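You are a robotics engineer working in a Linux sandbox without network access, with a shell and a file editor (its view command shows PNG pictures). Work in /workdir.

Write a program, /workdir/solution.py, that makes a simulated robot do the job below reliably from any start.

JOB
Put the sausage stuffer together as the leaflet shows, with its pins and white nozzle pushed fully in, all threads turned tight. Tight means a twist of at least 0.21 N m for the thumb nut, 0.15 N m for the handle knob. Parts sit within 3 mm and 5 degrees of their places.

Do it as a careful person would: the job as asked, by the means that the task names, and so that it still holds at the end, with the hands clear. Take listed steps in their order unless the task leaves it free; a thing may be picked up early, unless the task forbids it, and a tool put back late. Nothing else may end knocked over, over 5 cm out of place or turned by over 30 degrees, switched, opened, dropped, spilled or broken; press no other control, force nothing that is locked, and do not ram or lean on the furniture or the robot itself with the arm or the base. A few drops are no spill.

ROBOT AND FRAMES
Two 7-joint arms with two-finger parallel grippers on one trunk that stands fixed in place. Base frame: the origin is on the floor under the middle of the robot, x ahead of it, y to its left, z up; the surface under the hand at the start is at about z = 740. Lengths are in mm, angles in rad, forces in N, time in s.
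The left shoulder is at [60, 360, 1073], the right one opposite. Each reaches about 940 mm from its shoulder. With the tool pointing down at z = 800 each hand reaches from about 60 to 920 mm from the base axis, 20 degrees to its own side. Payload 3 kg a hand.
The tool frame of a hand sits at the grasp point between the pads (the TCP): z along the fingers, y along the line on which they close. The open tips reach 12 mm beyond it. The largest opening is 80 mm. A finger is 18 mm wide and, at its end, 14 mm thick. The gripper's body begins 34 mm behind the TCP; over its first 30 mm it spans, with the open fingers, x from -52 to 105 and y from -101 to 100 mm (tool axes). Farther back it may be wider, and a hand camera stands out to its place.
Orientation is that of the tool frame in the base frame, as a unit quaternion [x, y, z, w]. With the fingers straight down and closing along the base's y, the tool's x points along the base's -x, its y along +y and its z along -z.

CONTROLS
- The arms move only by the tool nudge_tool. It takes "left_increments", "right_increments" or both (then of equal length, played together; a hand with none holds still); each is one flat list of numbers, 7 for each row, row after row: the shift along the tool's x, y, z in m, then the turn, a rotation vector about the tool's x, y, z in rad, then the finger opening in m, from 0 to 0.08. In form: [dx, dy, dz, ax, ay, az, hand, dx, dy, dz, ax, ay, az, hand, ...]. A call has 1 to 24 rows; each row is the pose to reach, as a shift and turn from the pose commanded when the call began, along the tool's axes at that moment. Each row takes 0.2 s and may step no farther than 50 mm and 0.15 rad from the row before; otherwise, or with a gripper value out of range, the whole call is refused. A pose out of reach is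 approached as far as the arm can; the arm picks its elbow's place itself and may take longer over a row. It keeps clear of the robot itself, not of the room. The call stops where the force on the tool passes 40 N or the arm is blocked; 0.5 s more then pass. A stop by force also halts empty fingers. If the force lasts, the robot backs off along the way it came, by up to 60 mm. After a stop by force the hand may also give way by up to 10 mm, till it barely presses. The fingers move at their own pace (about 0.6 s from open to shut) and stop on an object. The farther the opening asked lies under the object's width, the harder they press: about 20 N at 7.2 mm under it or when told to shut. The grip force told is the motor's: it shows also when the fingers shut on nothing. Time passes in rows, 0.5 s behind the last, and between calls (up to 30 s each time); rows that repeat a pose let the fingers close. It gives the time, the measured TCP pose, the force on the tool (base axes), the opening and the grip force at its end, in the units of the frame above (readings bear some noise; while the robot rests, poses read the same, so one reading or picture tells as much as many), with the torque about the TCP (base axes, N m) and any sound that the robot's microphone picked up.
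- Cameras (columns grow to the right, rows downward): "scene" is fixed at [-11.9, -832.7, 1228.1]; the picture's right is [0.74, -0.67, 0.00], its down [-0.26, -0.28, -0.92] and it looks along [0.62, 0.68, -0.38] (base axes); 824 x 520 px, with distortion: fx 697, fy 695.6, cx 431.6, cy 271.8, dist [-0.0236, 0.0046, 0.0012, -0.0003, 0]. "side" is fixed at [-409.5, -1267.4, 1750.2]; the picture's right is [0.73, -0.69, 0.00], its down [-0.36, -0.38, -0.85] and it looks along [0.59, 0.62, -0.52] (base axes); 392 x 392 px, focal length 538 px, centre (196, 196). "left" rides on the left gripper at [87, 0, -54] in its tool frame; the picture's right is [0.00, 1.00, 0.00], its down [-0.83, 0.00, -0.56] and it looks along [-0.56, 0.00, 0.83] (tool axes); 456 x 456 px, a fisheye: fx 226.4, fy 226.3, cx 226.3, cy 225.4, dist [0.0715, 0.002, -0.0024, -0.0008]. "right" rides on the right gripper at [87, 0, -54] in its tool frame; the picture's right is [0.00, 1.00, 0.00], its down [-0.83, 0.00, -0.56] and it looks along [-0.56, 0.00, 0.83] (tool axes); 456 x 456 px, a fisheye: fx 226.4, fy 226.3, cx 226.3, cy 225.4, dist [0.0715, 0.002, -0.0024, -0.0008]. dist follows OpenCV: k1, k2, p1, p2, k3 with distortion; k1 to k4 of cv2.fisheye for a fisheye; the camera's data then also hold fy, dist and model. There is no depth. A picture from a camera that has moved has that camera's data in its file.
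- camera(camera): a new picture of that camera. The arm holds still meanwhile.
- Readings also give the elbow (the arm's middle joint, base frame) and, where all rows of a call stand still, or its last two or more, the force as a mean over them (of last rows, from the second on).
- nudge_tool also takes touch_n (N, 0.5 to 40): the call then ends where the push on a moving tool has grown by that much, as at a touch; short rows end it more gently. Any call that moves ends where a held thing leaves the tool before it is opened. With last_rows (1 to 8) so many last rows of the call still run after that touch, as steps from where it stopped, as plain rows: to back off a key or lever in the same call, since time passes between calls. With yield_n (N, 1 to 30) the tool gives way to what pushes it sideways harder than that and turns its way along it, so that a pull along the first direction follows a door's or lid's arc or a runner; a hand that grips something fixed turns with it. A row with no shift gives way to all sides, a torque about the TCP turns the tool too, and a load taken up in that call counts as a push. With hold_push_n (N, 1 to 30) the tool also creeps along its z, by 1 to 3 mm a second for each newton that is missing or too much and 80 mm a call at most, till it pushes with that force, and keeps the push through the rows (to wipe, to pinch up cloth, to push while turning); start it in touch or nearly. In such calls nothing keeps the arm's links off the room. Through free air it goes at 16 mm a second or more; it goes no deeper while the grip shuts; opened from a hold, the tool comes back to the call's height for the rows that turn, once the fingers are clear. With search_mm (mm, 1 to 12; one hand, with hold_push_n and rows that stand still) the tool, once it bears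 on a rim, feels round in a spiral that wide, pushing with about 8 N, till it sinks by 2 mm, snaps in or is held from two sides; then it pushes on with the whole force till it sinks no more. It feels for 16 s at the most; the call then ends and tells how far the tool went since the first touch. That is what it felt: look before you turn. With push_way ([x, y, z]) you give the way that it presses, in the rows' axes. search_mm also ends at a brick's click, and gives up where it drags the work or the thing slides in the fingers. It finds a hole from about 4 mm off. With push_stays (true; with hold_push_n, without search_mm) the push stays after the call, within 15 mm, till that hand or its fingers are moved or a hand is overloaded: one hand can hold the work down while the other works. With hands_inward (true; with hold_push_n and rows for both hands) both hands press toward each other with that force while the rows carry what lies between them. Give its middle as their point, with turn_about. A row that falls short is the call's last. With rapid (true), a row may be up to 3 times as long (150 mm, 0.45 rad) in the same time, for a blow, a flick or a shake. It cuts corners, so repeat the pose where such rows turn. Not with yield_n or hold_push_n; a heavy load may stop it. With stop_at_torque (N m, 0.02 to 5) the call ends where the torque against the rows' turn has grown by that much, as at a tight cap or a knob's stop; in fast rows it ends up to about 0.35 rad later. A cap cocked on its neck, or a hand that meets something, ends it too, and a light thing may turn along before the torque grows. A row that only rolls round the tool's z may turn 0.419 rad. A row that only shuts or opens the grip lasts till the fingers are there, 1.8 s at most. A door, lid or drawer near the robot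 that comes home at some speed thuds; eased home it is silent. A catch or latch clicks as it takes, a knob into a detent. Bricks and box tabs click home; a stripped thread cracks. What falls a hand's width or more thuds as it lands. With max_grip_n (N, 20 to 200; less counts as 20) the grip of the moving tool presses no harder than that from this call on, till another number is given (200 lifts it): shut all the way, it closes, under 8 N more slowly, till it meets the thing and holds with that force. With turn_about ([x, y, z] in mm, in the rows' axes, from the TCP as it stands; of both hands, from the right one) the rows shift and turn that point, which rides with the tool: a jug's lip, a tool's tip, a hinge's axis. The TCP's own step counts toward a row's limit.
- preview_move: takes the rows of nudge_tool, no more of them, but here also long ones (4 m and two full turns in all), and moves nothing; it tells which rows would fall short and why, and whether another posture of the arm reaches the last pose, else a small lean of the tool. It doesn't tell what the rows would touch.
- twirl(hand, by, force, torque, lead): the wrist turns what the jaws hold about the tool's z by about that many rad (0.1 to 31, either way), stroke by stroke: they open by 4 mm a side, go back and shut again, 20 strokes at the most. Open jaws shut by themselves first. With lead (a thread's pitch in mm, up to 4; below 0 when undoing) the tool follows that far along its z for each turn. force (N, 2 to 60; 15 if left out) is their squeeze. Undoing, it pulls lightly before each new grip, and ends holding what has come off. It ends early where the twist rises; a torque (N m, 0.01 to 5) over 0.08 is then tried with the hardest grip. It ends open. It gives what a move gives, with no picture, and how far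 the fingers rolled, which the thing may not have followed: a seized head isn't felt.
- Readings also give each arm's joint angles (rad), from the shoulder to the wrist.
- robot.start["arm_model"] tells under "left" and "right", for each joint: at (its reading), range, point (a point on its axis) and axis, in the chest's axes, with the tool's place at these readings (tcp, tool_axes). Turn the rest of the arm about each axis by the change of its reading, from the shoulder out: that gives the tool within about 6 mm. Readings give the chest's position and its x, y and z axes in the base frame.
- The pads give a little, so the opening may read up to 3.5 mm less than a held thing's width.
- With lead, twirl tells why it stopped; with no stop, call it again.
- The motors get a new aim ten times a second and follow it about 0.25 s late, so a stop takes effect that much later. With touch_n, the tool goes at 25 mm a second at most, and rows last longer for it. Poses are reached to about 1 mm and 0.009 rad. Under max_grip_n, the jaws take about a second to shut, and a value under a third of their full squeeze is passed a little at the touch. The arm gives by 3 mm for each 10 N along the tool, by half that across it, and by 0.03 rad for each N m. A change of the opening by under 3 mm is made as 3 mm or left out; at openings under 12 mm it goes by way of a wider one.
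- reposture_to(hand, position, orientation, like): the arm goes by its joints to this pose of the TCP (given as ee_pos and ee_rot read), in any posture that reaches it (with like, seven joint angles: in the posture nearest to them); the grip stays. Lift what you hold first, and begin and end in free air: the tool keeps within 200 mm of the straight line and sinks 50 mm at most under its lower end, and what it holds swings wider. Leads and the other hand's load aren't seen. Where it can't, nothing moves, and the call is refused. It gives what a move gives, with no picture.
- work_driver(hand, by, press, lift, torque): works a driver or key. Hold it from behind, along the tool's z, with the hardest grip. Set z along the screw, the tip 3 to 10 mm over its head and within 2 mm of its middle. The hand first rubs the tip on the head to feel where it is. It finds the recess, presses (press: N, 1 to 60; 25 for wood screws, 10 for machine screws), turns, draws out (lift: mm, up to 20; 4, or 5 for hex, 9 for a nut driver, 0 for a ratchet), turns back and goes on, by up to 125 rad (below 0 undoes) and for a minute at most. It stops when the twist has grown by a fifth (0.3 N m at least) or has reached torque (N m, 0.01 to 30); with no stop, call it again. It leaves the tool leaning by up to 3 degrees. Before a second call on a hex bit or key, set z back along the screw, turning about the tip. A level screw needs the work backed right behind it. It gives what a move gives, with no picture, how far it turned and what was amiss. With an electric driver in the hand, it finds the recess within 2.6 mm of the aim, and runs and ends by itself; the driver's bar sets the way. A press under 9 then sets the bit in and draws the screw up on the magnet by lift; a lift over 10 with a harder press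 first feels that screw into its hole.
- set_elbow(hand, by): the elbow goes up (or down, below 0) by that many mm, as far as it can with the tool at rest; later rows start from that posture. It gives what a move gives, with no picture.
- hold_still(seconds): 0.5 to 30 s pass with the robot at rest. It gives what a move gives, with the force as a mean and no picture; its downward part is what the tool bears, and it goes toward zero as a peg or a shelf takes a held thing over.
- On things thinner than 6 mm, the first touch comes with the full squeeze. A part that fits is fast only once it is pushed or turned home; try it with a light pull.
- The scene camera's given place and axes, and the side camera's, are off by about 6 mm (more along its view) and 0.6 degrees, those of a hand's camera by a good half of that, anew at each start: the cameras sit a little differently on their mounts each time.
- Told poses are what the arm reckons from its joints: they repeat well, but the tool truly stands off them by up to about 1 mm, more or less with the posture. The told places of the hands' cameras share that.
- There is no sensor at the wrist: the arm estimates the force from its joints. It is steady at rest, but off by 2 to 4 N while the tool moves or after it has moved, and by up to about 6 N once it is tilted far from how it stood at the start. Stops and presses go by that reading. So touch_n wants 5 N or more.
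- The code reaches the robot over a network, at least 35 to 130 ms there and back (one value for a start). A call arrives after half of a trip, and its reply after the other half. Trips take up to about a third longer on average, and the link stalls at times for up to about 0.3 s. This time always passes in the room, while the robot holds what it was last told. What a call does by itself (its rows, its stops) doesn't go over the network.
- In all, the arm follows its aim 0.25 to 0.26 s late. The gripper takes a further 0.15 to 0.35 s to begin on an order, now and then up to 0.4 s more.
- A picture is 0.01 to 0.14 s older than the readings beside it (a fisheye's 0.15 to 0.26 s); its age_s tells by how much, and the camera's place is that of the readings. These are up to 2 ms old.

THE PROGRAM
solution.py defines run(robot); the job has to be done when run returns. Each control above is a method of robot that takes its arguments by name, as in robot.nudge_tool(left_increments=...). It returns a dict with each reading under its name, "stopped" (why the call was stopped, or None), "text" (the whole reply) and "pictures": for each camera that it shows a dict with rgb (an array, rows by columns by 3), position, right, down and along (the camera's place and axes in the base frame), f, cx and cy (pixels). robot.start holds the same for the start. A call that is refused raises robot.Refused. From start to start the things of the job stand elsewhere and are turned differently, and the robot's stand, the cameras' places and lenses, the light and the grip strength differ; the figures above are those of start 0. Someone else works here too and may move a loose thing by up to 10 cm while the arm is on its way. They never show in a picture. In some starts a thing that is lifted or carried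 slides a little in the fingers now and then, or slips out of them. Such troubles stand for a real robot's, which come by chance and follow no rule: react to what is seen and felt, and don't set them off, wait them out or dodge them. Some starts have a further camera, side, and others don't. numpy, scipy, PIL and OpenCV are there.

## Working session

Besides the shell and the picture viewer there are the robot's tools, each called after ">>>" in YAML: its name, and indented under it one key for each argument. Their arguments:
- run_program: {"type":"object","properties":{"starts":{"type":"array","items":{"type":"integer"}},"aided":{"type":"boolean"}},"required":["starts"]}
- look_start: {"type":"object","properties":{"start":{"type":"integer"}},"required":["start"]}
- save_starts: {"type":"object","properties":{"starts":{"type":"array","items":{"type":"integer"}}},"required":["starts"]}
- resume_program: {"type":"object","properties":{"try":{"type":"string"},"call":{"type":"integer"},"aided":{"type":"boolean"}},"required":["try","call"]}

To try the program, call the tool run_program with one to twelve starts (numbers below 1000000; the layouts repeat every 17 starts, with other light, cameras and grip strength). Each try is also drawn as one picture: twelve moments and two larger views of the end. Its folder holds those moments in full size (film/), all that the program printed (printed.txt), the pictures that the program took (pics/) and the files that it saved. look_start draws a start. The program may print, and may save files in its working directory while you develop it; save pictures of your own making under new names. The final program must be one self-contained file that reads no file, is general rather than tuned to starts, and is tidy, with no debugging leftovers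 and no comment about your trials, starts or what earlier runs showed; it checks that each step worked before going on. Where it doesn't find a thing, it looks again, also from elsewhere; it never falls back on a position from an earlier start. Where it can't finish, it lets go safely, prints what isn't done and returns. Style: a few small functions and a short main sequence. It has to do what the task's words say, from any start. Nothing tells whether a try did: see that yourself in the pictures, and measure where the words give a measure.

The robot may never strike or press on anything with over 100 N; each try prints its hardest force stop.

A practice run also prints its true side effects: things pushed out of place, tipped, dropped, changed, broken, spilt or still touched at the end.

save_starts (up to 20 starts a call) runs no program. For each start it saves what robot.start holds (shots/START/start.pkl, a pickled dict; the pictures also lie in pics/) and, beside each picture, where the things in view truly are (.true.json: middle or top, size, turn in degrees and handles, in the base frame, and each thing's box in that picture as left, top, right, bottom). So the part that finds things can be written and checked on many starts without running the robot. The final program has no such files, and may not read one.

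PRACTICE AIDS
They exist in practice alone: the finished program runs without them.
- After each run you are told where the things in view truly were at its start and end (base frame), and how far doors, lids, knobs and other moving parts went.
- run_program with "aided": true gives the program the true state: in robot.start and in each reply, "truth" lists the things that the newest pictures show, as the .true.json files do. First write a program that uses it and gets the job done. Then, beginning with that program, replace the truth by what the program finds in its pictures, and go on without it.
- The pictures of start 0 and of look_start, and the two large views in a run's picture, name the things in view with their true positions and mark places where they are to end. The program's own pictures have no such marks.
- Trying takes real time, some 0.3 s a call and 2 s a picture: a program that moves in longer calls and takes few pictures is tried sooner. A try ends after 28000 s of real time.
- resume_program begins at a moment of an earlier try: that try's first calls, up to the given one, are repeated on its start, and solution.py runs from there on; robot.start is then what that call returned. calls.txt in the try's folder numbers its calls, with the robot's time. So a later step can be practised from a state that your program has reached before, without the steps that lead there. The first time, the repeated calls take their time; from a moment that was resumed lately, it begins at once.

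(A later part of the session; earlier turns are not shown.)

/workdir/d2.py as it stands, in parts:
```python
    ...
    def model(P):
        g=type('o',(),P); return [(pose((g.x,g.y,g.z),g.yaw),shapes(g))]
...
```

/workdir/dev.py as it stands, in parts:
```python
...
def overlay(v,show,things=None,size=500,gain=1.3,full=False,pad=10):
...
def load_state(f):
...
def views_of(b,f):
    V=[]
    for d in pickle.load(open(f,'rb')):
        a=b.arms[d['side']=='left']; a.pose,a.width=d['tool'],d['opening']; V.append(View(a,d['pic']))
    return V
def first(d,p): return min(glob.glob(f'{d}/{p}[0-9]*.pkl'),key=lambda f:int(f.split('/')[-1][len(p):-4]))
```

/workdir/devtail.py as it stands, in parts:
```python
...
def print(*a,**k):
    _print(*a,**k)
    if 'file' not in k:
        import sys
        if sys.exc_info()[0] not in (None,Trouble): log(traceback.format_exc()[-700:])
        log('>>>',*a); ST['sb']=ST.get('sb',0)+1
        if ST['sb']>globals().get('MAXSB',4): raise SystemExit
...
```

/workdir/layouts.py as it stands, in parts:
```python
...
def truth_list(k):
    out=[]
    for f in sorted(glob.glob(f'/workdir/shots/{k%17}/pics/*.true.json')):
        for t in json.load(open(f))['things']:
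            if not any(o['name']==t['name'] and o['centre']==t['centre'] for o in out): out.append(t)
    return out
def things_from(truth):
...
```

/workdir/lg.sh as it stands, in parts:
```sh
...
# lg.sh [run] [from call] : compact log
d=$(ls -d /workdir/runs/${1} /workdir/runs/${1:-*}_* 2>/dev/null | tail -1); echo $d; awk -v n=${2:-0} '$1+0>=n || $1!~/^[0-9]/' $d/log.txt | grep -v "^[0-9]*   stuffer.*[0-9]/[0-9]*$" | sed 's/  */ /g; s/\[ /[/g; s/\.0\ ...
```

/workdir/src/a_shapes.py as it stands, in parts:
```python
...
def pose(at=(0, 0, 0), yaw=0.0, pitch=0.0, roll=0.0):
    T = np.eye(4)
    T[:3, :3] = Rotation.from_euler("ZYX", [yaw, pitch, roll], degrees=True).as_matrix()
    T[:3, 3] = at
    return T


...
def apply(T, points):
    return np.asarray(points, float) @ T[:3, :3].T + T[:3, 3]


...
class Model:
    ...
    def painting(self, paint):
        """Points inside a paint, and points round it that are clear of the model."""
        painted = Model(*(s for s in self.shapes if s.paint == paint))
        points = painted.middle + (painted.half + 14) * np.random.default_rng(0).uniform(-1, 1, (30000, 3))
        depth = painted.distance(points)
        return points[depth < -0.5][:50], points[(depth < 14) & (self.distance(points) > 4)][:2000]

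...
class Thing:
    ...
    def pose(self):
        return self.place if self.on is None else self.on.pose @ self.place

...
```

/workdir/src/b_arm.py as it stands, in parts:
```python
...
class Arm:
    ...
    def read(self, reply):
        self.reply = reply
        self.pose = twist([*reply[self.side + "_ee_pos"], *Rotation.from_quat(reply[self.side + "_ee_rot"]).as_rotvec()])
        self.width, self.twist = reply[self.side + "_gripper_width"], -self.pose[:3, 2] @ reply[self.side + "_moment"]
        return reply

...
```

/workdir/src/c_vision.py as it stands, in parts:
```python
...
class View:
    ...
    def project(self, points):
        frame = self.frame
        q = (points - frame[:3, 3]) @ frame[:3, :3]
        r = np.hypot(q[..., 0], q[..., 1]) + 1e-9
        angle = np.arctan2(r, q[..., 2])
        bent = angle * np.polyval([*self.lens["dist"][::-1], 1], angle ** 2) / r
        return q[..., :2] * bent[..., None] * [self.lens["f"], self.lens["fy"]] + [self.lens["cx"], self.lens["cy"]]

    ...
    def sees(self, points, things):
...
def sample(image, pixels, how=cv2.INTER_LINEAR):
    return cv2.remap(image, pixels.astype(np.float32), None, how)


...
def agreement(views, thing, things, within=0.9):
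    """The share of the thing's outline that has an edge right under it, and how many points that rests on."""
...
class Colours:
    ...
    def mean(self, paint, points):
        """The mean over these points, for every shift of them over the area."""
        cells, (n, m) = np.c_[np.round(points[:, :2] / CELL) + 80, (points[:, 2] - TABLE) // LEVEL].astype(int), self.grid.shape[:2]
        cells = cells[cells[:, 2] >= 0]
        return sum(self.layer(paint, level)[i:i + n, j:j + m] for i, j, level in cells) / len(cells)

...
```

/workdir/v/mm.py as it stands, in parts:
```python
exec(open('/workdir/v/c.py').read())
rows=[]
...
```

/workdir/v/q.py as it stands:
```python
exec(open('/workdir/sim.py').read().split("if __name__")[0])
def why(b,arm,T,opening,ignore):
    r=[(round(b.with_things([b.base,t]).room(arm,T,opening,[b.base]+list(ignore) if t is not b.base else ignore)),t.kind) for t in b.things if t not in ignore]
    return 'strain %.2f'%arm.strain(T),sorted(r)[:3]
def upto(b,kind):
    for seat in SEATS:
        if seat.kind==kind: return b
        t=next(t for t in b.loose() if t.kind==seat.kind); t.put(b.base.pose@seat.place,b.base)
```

View /workdir/v/a.jpg

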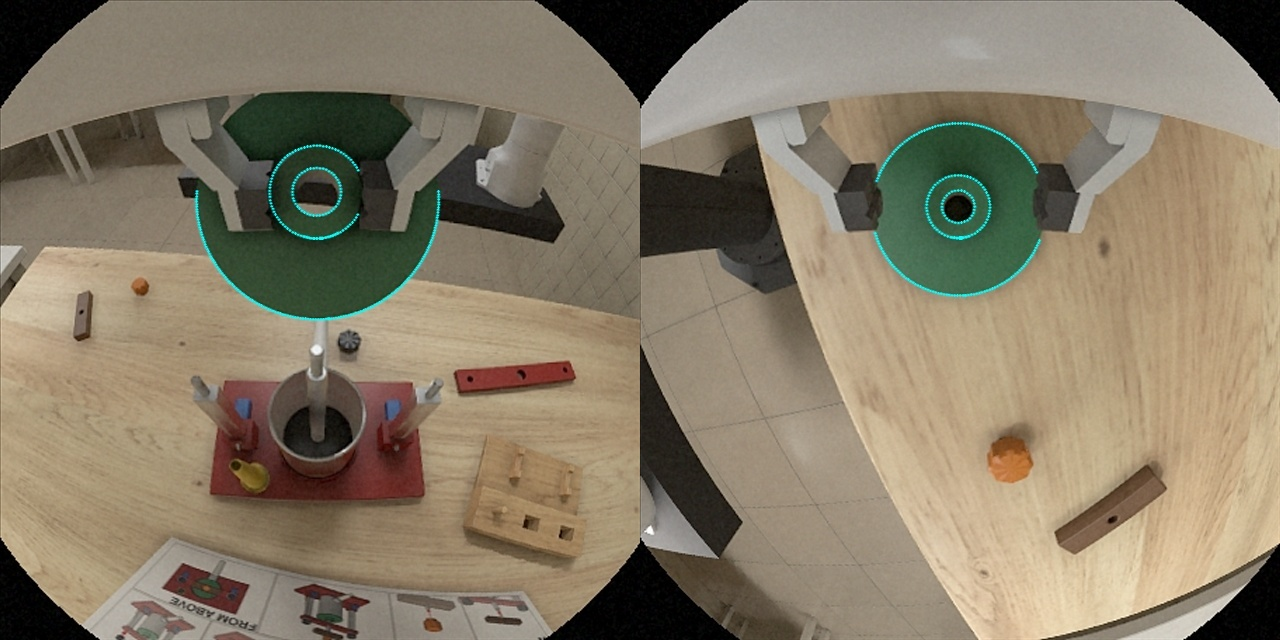

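```bash
cd /workdir && for k in 31 37 38; do grep -A14 "TRUE knob" runs/058_start$k/log.txt | head -16 | sed 's/  */ /g' | sed -E "s/(left|right) joints allow a turn[^|]*\|?//g" | cut -c1-330; echo; done; grep search runs/058_start30/log.txt | head -8 | cut -c1-150
```

```text
813 TRUE knob [ 0.3 -1.0 245.0] y-53 t0 z233.0;
817 stuffer [ 1.5 1.1 -1.1 0.1] agr 0.46/1380 plunger [ 0.1 -0.3 0.9 -0.0 -0.0 0.0] agr 0.00/0 col 0.00
818 !! nudge_tool left hand out of reach, approached as far as the arm can: row 11 (row 11: the arm would meet the other arm; short by 12.0 mm and 0.0 rad) | 
818 >>> Setback: the left arm stopped: it cannot get there
847 SURVEY done t 1662/2084 [ 0.1 1.3 1.7 0.3 -0.2 -0.0] [-3.6 0.7 1.7 0.4 0.3 0.0]
847 STEP 13 knob
852 stuffer [ 2.3 1.7 0.5 -0.1] agr 0.49/1395 plunger [ 0.1 -0.3 0.9 -0.0 -0.0 0.0] agr 0.00/0 col 0.00
853 !! nudge_tool left hand out of reach, approached as far as the arm can: row 12 (row 12: the arm would meet the other arm; short by 37.0 mm and 0.017 rad) | 
853 >>> Setback: the left arm stopped: it cannot get there
882 SURVEY done t 1724/2127 [-0.3 1.2 1.3 0.3 -0.2 -0.0] [-3.4 1.0 2.1 0.5 0.2 0.1]
882 STEP 13 knob
887 stuffer [2.8 2.0 0.2 0.2] agr 0.48/1399 plunger [ 0.1 -0.3 0.9 -0.0 -0.0 0.0] agr 0.00/0 col 0.00
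888 !! nudge_tool left hand out of reach, approached as far as the arm can: row 12 (row 12: the arm would meet the other arm; short by 5.0 mm and 0.0 rad) | 
888 >>> Setback: the left arm stopped: it cannot get there
917 SURVEY done t 1786/2170 [-0.2 1.1 1.2 0.3 -0.2 -0.0] [-3.5 0.8 1.8 0.4 0.2 0.0]

758 TRUE knob [ -0.7 0.1 245.0] y114 t0 z233.0;
762 stuffer [ 1.0 -3.0 -1.4 0.0] agr 0.57/1333 plunger [-0.5 0.6 1.6 0.0 0.0 -0.0] agr 0.00/0 col 0.00
763 !! nudge_tool left hand out of reach, approached as far as the arm can: row 9 (row 9: the arm would meet the other arm; short by 12.0 mm and 0.0 rad) | 
763 >>> Setback: the left arm stopped: it cannot get there
765 !! nudge_tool  stops so far: 1, the hardest at 40 N | stopped in row 4 (left hand): the force on the tool passed its limit at 40 N (the readings are from after the stop); the commanded pose is now the measure
765 >>> Setback: the right arm stopped: stopped in row 4 (left hand): the force on the tool passed its limit at 40 N (the readings are from after the stop); the commanded pose is now the measured one
793 SURVEY done t 1582/1979 [-3.6 1.4 2.0 -0.2 -0.1 0.2] [ 0.7 0.2 7.3 -0.6 -0.2 0.2]
793 STEP 13 knob
798 stuffer [-0.2 -3.4 0.4 -0.2] agr 0.59/1314 plunger [-0.5 0.6 1.6 0.0 0.0 -0.0] agr 0.00/0 col 0.00
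799 !! nudge_tool left hand out of reach, approached as far as the arm can: row 9 (row 9: the arm would meet the other arm; short by 11.0 mm and 0.0 rad) |  stops so far: 1, the hardest at 40 N
799 >>> Setback: the left arm stopped: it cannot get there
801 !! nudge_tool  stops so far: 2, the hardest at 40 N | stopped in row 4 (right hand): the force on the tool passed its limit at 40 N (the readings are from after the stop); the commanded pose is now the measur
801 >>> Setback: the right arm stopped: stopped in row 4 (right hand): the force on the tool passed its limit at 40 N (the readings are from after the stop); the commanded pose is now the measured one
829 SURVEY done t 1644/2019 [-3.3 1.3 1.9 -0.2 -0.1 0.2] [ 0.6 0.3 7.1 -0.6 -0.1 0.2]
829 STEP 13 knob

751 TRUE knob [ -0.5 -0.9 245.0] y-67 t0 z233.0;
755 stuffer [ 2.1 -3.2 0.2 -0.1] agr 0.47/1356 plunger [-0.2 -0.4 -0.8 0.0 0.0 0.0] agr 0.00/0 col 0.00
756 !! nudge_tool left hand out of reach, approached as far as the arm can: row 9 (row 9: the arm would meet the other arm; short by 35.0 mm and 0.017 rad) | 
756 >>> Setback: the left arm stopped: it cannot get there
785 SURVEY done t 1678/2023 [ 1.4 1.7 6.4 -0.1 0.0 -0.1] [-0.3 -0.2 0.5 0.2 0.3 0.2]
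785 STEP 13 knob
790 stuffer [ 1.0 -3.2 -0.1 -0.2] agr 0.48/1365 plunger [-0.2 -0.4 -0.8 0.0 0.0 0.0] agr 0.00/0 col 0.00
791 !! nudge_tool left hand out of reach, approached as far as the arm can: row 9 (row 9: the arm would meet the other arm; short by 34.0 mm and 0.017 rad) | 
791 >>> Setback: the left arm stopped: it cannot get there
793 !! nudge_tool  stops so far: 1, the hardest at 40 N | stopped in row 3 (right hand): the force on the tool passed its limit at 40 N (the readings are from after the stop); the commanded pose is now the measur
793 >>> Setback: the right arm stopped: stopped in row 3 (right hand): the force on the tool passed its limit at 40 N (the readings are from after the stop); the commanded pose is now the measured one
821 SURVEY done t 1740/2065 [ 1.4 1.8 6.4 -0.0 -0.0 -0.1] [-0.2 -0.2 0.8 0.2 0.3 0.2]
821 STEP 13 knob
826 stuffer [ 0.9 -3.3 0.3 -0.1] agr 0.47/1358 plunger [-0.2 -0.4 -0.8 0.0 0.0 0.0] agr 0.00/0 col 0.00
827 !! nudge_tool left hand out of reach, approached as far as the arm can: row 9 (row 9: the arm would meet the other arm; short by 34.0 mm and 0.017 rad) |  stops so far: 1, the hardest at 40 N

29   search barrel False [0.0 0.0 0.0] up 1.00 agr 0.00/0 col 0.13 true-est [ 698.0 -336.0  740.0] yaw -79.0 tilt 0
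29   search pin False [0.0 0.0 0.0] up 1.00 agr 0.00/0 col 0.00 true-est [473.0 -99.0 748.0] yaw 133.0 tilt 0
29   search nut False [0.0 0.0 0.0] up 1.00 agr 0.00/0 col 0.00 true-est [ 546.0 -203.0  740.0] yaw -73.0 tilt 0
55   search barrel False [0.0 0.0 0.0] up 1.00 agr 0.00/0 col 0.14 true-est [ 698.0 -336.0  740.0] yaw -79.0 tilt 0
55   search pin False [0.0 0.0 0.0] up 1.00 agr 0.00/0 col 0.00 true-est [473.0 -99.0 748.0] yaw 133.0 tilt 0
55   search nut False [0.0 0.0 0.0] up 1.00 agr 0.00/0 col 0.00 true-est [ 546.0 -203.0  740.0] yaw -73.0 tilt 0
81   search barrel False [0.0 0.0 0.0] up 1.00 agr 0.00/0 col 0.12 true-est [ 698.0 -336.0  740.0] yaw -79.0 tilt 0
81   search pin True [ 492.2 -305.2  748.0] up -0.00 agr 0.47/1136 col 0.48 true-est [1.0 2.0 0.0] yaw -171.0 tilt 0
```

View /workdir/runs/058_start38/film.png

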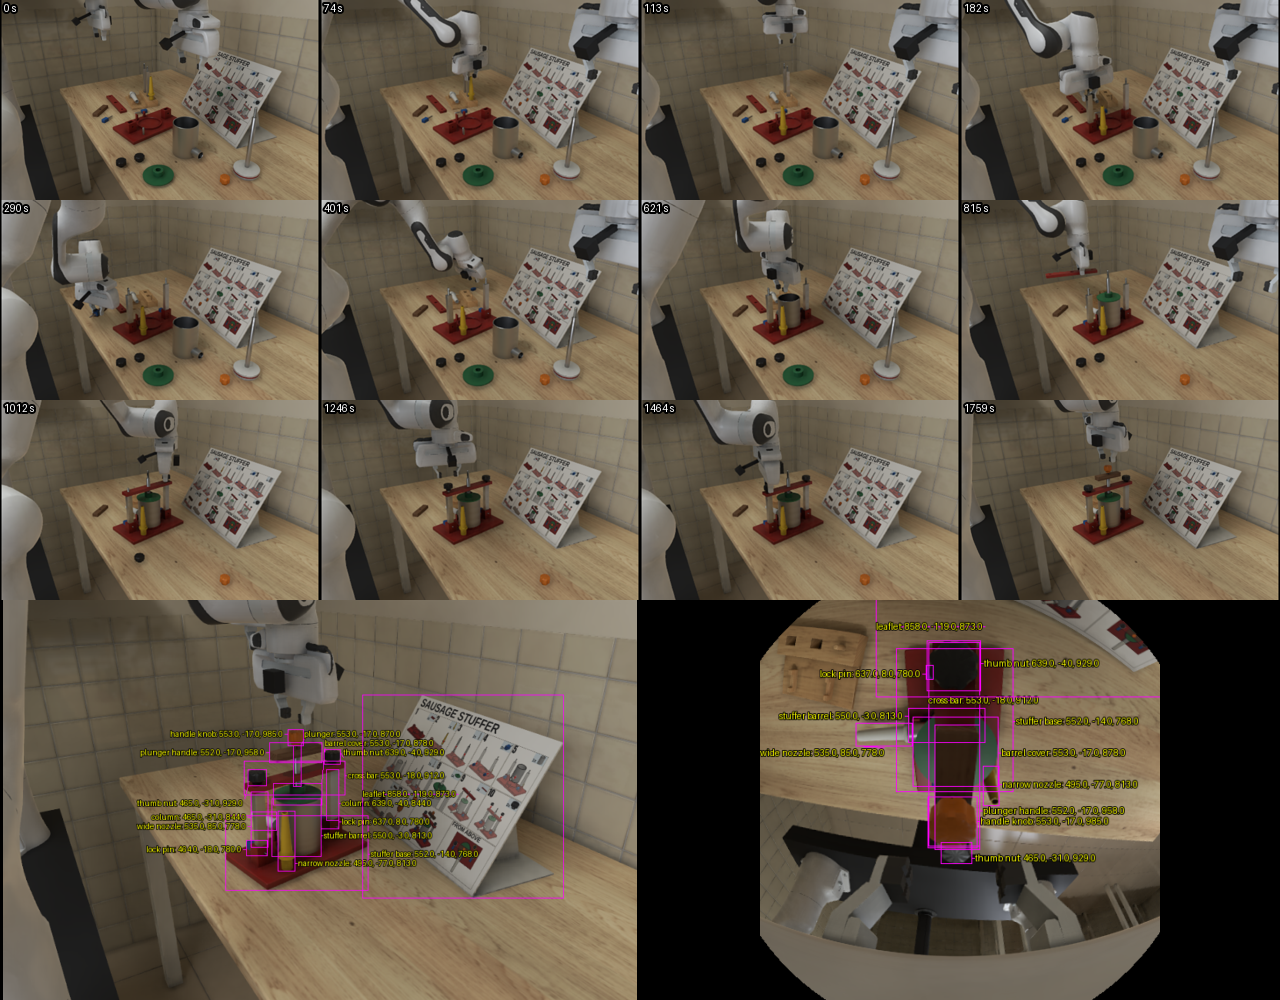

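```bash
cd /workdir && export OMP_NUM_THREADS=1 && ls runs/058_start30 | head -30 | tr '\n' ' '; cat > v/w.py <<'E'
exec(open('/workdir/v/c.py').read())
d='/workdir/runs/058_start30'; f=first(d,'views'); b=load_state(f.replace('views','s')); V=views_of(b,f)[:8]
print([ (a.wood,a.mount) for a in b.arms])
TL=things_from(truth_list(30))
for t in TL:
    if t.kind in('nut','barrel','pin','base','knob','plunger'):
        P=apply(t.pose,t.model.painting(t.model.paints[0])[0])
        print(t.kind,[np.median(sample(v.tint,v.project(P)[None])[0],0).round(2).tolist() for v in V if v.sees(P,[]).mean()>.9][:8:2],agreement(V,t,TL))
cv2.imwrite('/workdir/v/a.jpg',np.hstack([overlay(V[i],[t for t in b.things if t.pose[2,3]>100],size=660,full=True) for i in (1,5)]))
E
python v/w.py
```

```text
calls.txt film film.png log.txt pics printed.txt s161.pkl s239.pkl s319.pkl s397.pkl s477.pkl s81.pkl solution.py views161.pkl views239.pkl views319.pkl views397.pkl views477.pkl views81.pkl [(array([0.14, 0.3 , 4.75], dtype=float32), array([-1.54,  1.89, -9.5 , -0.  , -0.01, -0.  ])), (array([0.16, 0.3 , 4.91], dtype=float32), array([-1.62,  1.11, -3.56,  0.  , -0.01, -0.  ]))]
base [[0.8500000238418579, -0.10000000149011612, -0.9700000286102295], [0.7799999713897705, -0.14000000059604645, -1.0299999713897705], [0.800000011920929, -0.10999999940395355, -0.9399999976158142], [0.7900000214576721, -0.12999999523162842, -0.8999999761581421]] (np.float64(0.4919004806557987), 4787)
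pin [[-0.4300000071525574, -0.5899999737739563, -0.7200000286102295], [-0.2800000011920929, -0.4099999964237213, -0.5699999928474426], [-0.49000000953674316, -0.6399999856948853, -0.5600000023841858]] (np.float64(0.3706852433171663), 378)
pin [[-0.5699999928474426, -0.6700000166893005, -0.6800000071525574], [-0.1599999964237213, -0.28999999165534973, -0.8899999856948853], [-0.4699999988079071, -0.5799999833106995, -0.6499999761581421]] (np.float64(0.40424076207010984), 389)
barrel [[-0.14000000059604645, -0.20999999344348907, -1.1299999952316284], [-0.15000000596046448, -0.25999999046325684, -1.309999942779541]] (np.float64(0.41319724468046654), 1137)
plunger [[-0.14000000059604645, -0.20999999344348907, 0.17000000178813934], [-0.12999999523162842, -0.18000000715255737, -0.019999999552965164]] (np.float64(0.2677894149166117), 926)
nut [[-0.10000000149011612, -0.20000000298023224, -1.2699999809265137], [-0.10999999940395355, -0.20999999344348907, -0.8500000238418579], [-0.10999999940395355, -0.20000000298023224, -1.2300000190734863]] (np.float64(0.42984449929626756), 277)
nut [[-0.05999999865889549, -0.15000000596046448, -1.1399999856948853], [0.0, -0.009999999776482582, -1.1299999952316284]] (np.float64(0.36571856499016747), 176)
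knob [[0.4300000071525574, 0.5799999833106995, -0.6299999952316284], [0.4099999964237213, 0.5299999713897705, -0.5799999833106995], [0.38999998569488525, 0.5, -0.699999988079071]] (np.float64(0.49337501763307556), 221)
```

View /workdir/v/a.jpg

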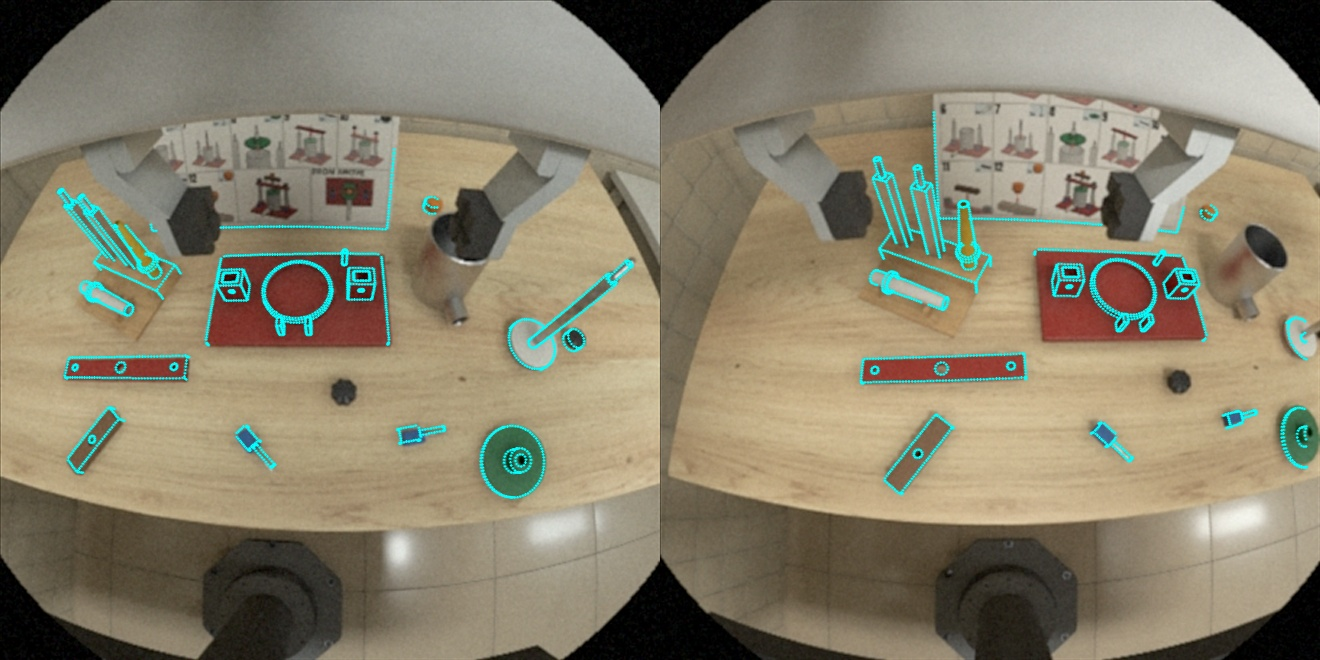

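```bash
cd /workdir; ls; wc -l src/*; ls runs | tail -20
```

```text
D4.pkl
D5.pkl
Dh.pkl
base4.pkl
base5.pkl
build.py
d1.py
d2.py
d3.py
dev.py
devtail.py
dims.py
ed.py
exp.py
feas.py
geo0.py
layouts.py
lg.sh
lib0.py
pics
pr.sh
runs
sfm.py
shots
sim.py
solution.py
src
start0
states
t1.py
t2.py
t3.py
t4.py
t5.py
t6.py
t7.py
t8.py
t9.py
tools.py
v
vis.py
  283 src/a_shapes.py
  129 src/b_arm.py
  294 src/c_vision.py
  105 src/d_bench.py
   82 src/e_grips.py
  273 src/f_plan.py
  146 src/g_survey.py
  241 src/h_work.py
   46 src/i_main.py
 1599 total
055_start3
055_start4
055_start5
055_start6
055_start7
055_start9
056_start2
057_start2
058_start26
058_start27
058_start28
058_start29
058_start30
058_start31
058_start32
058_start34
058_start35
058_start36
058_start37
058_start38
```

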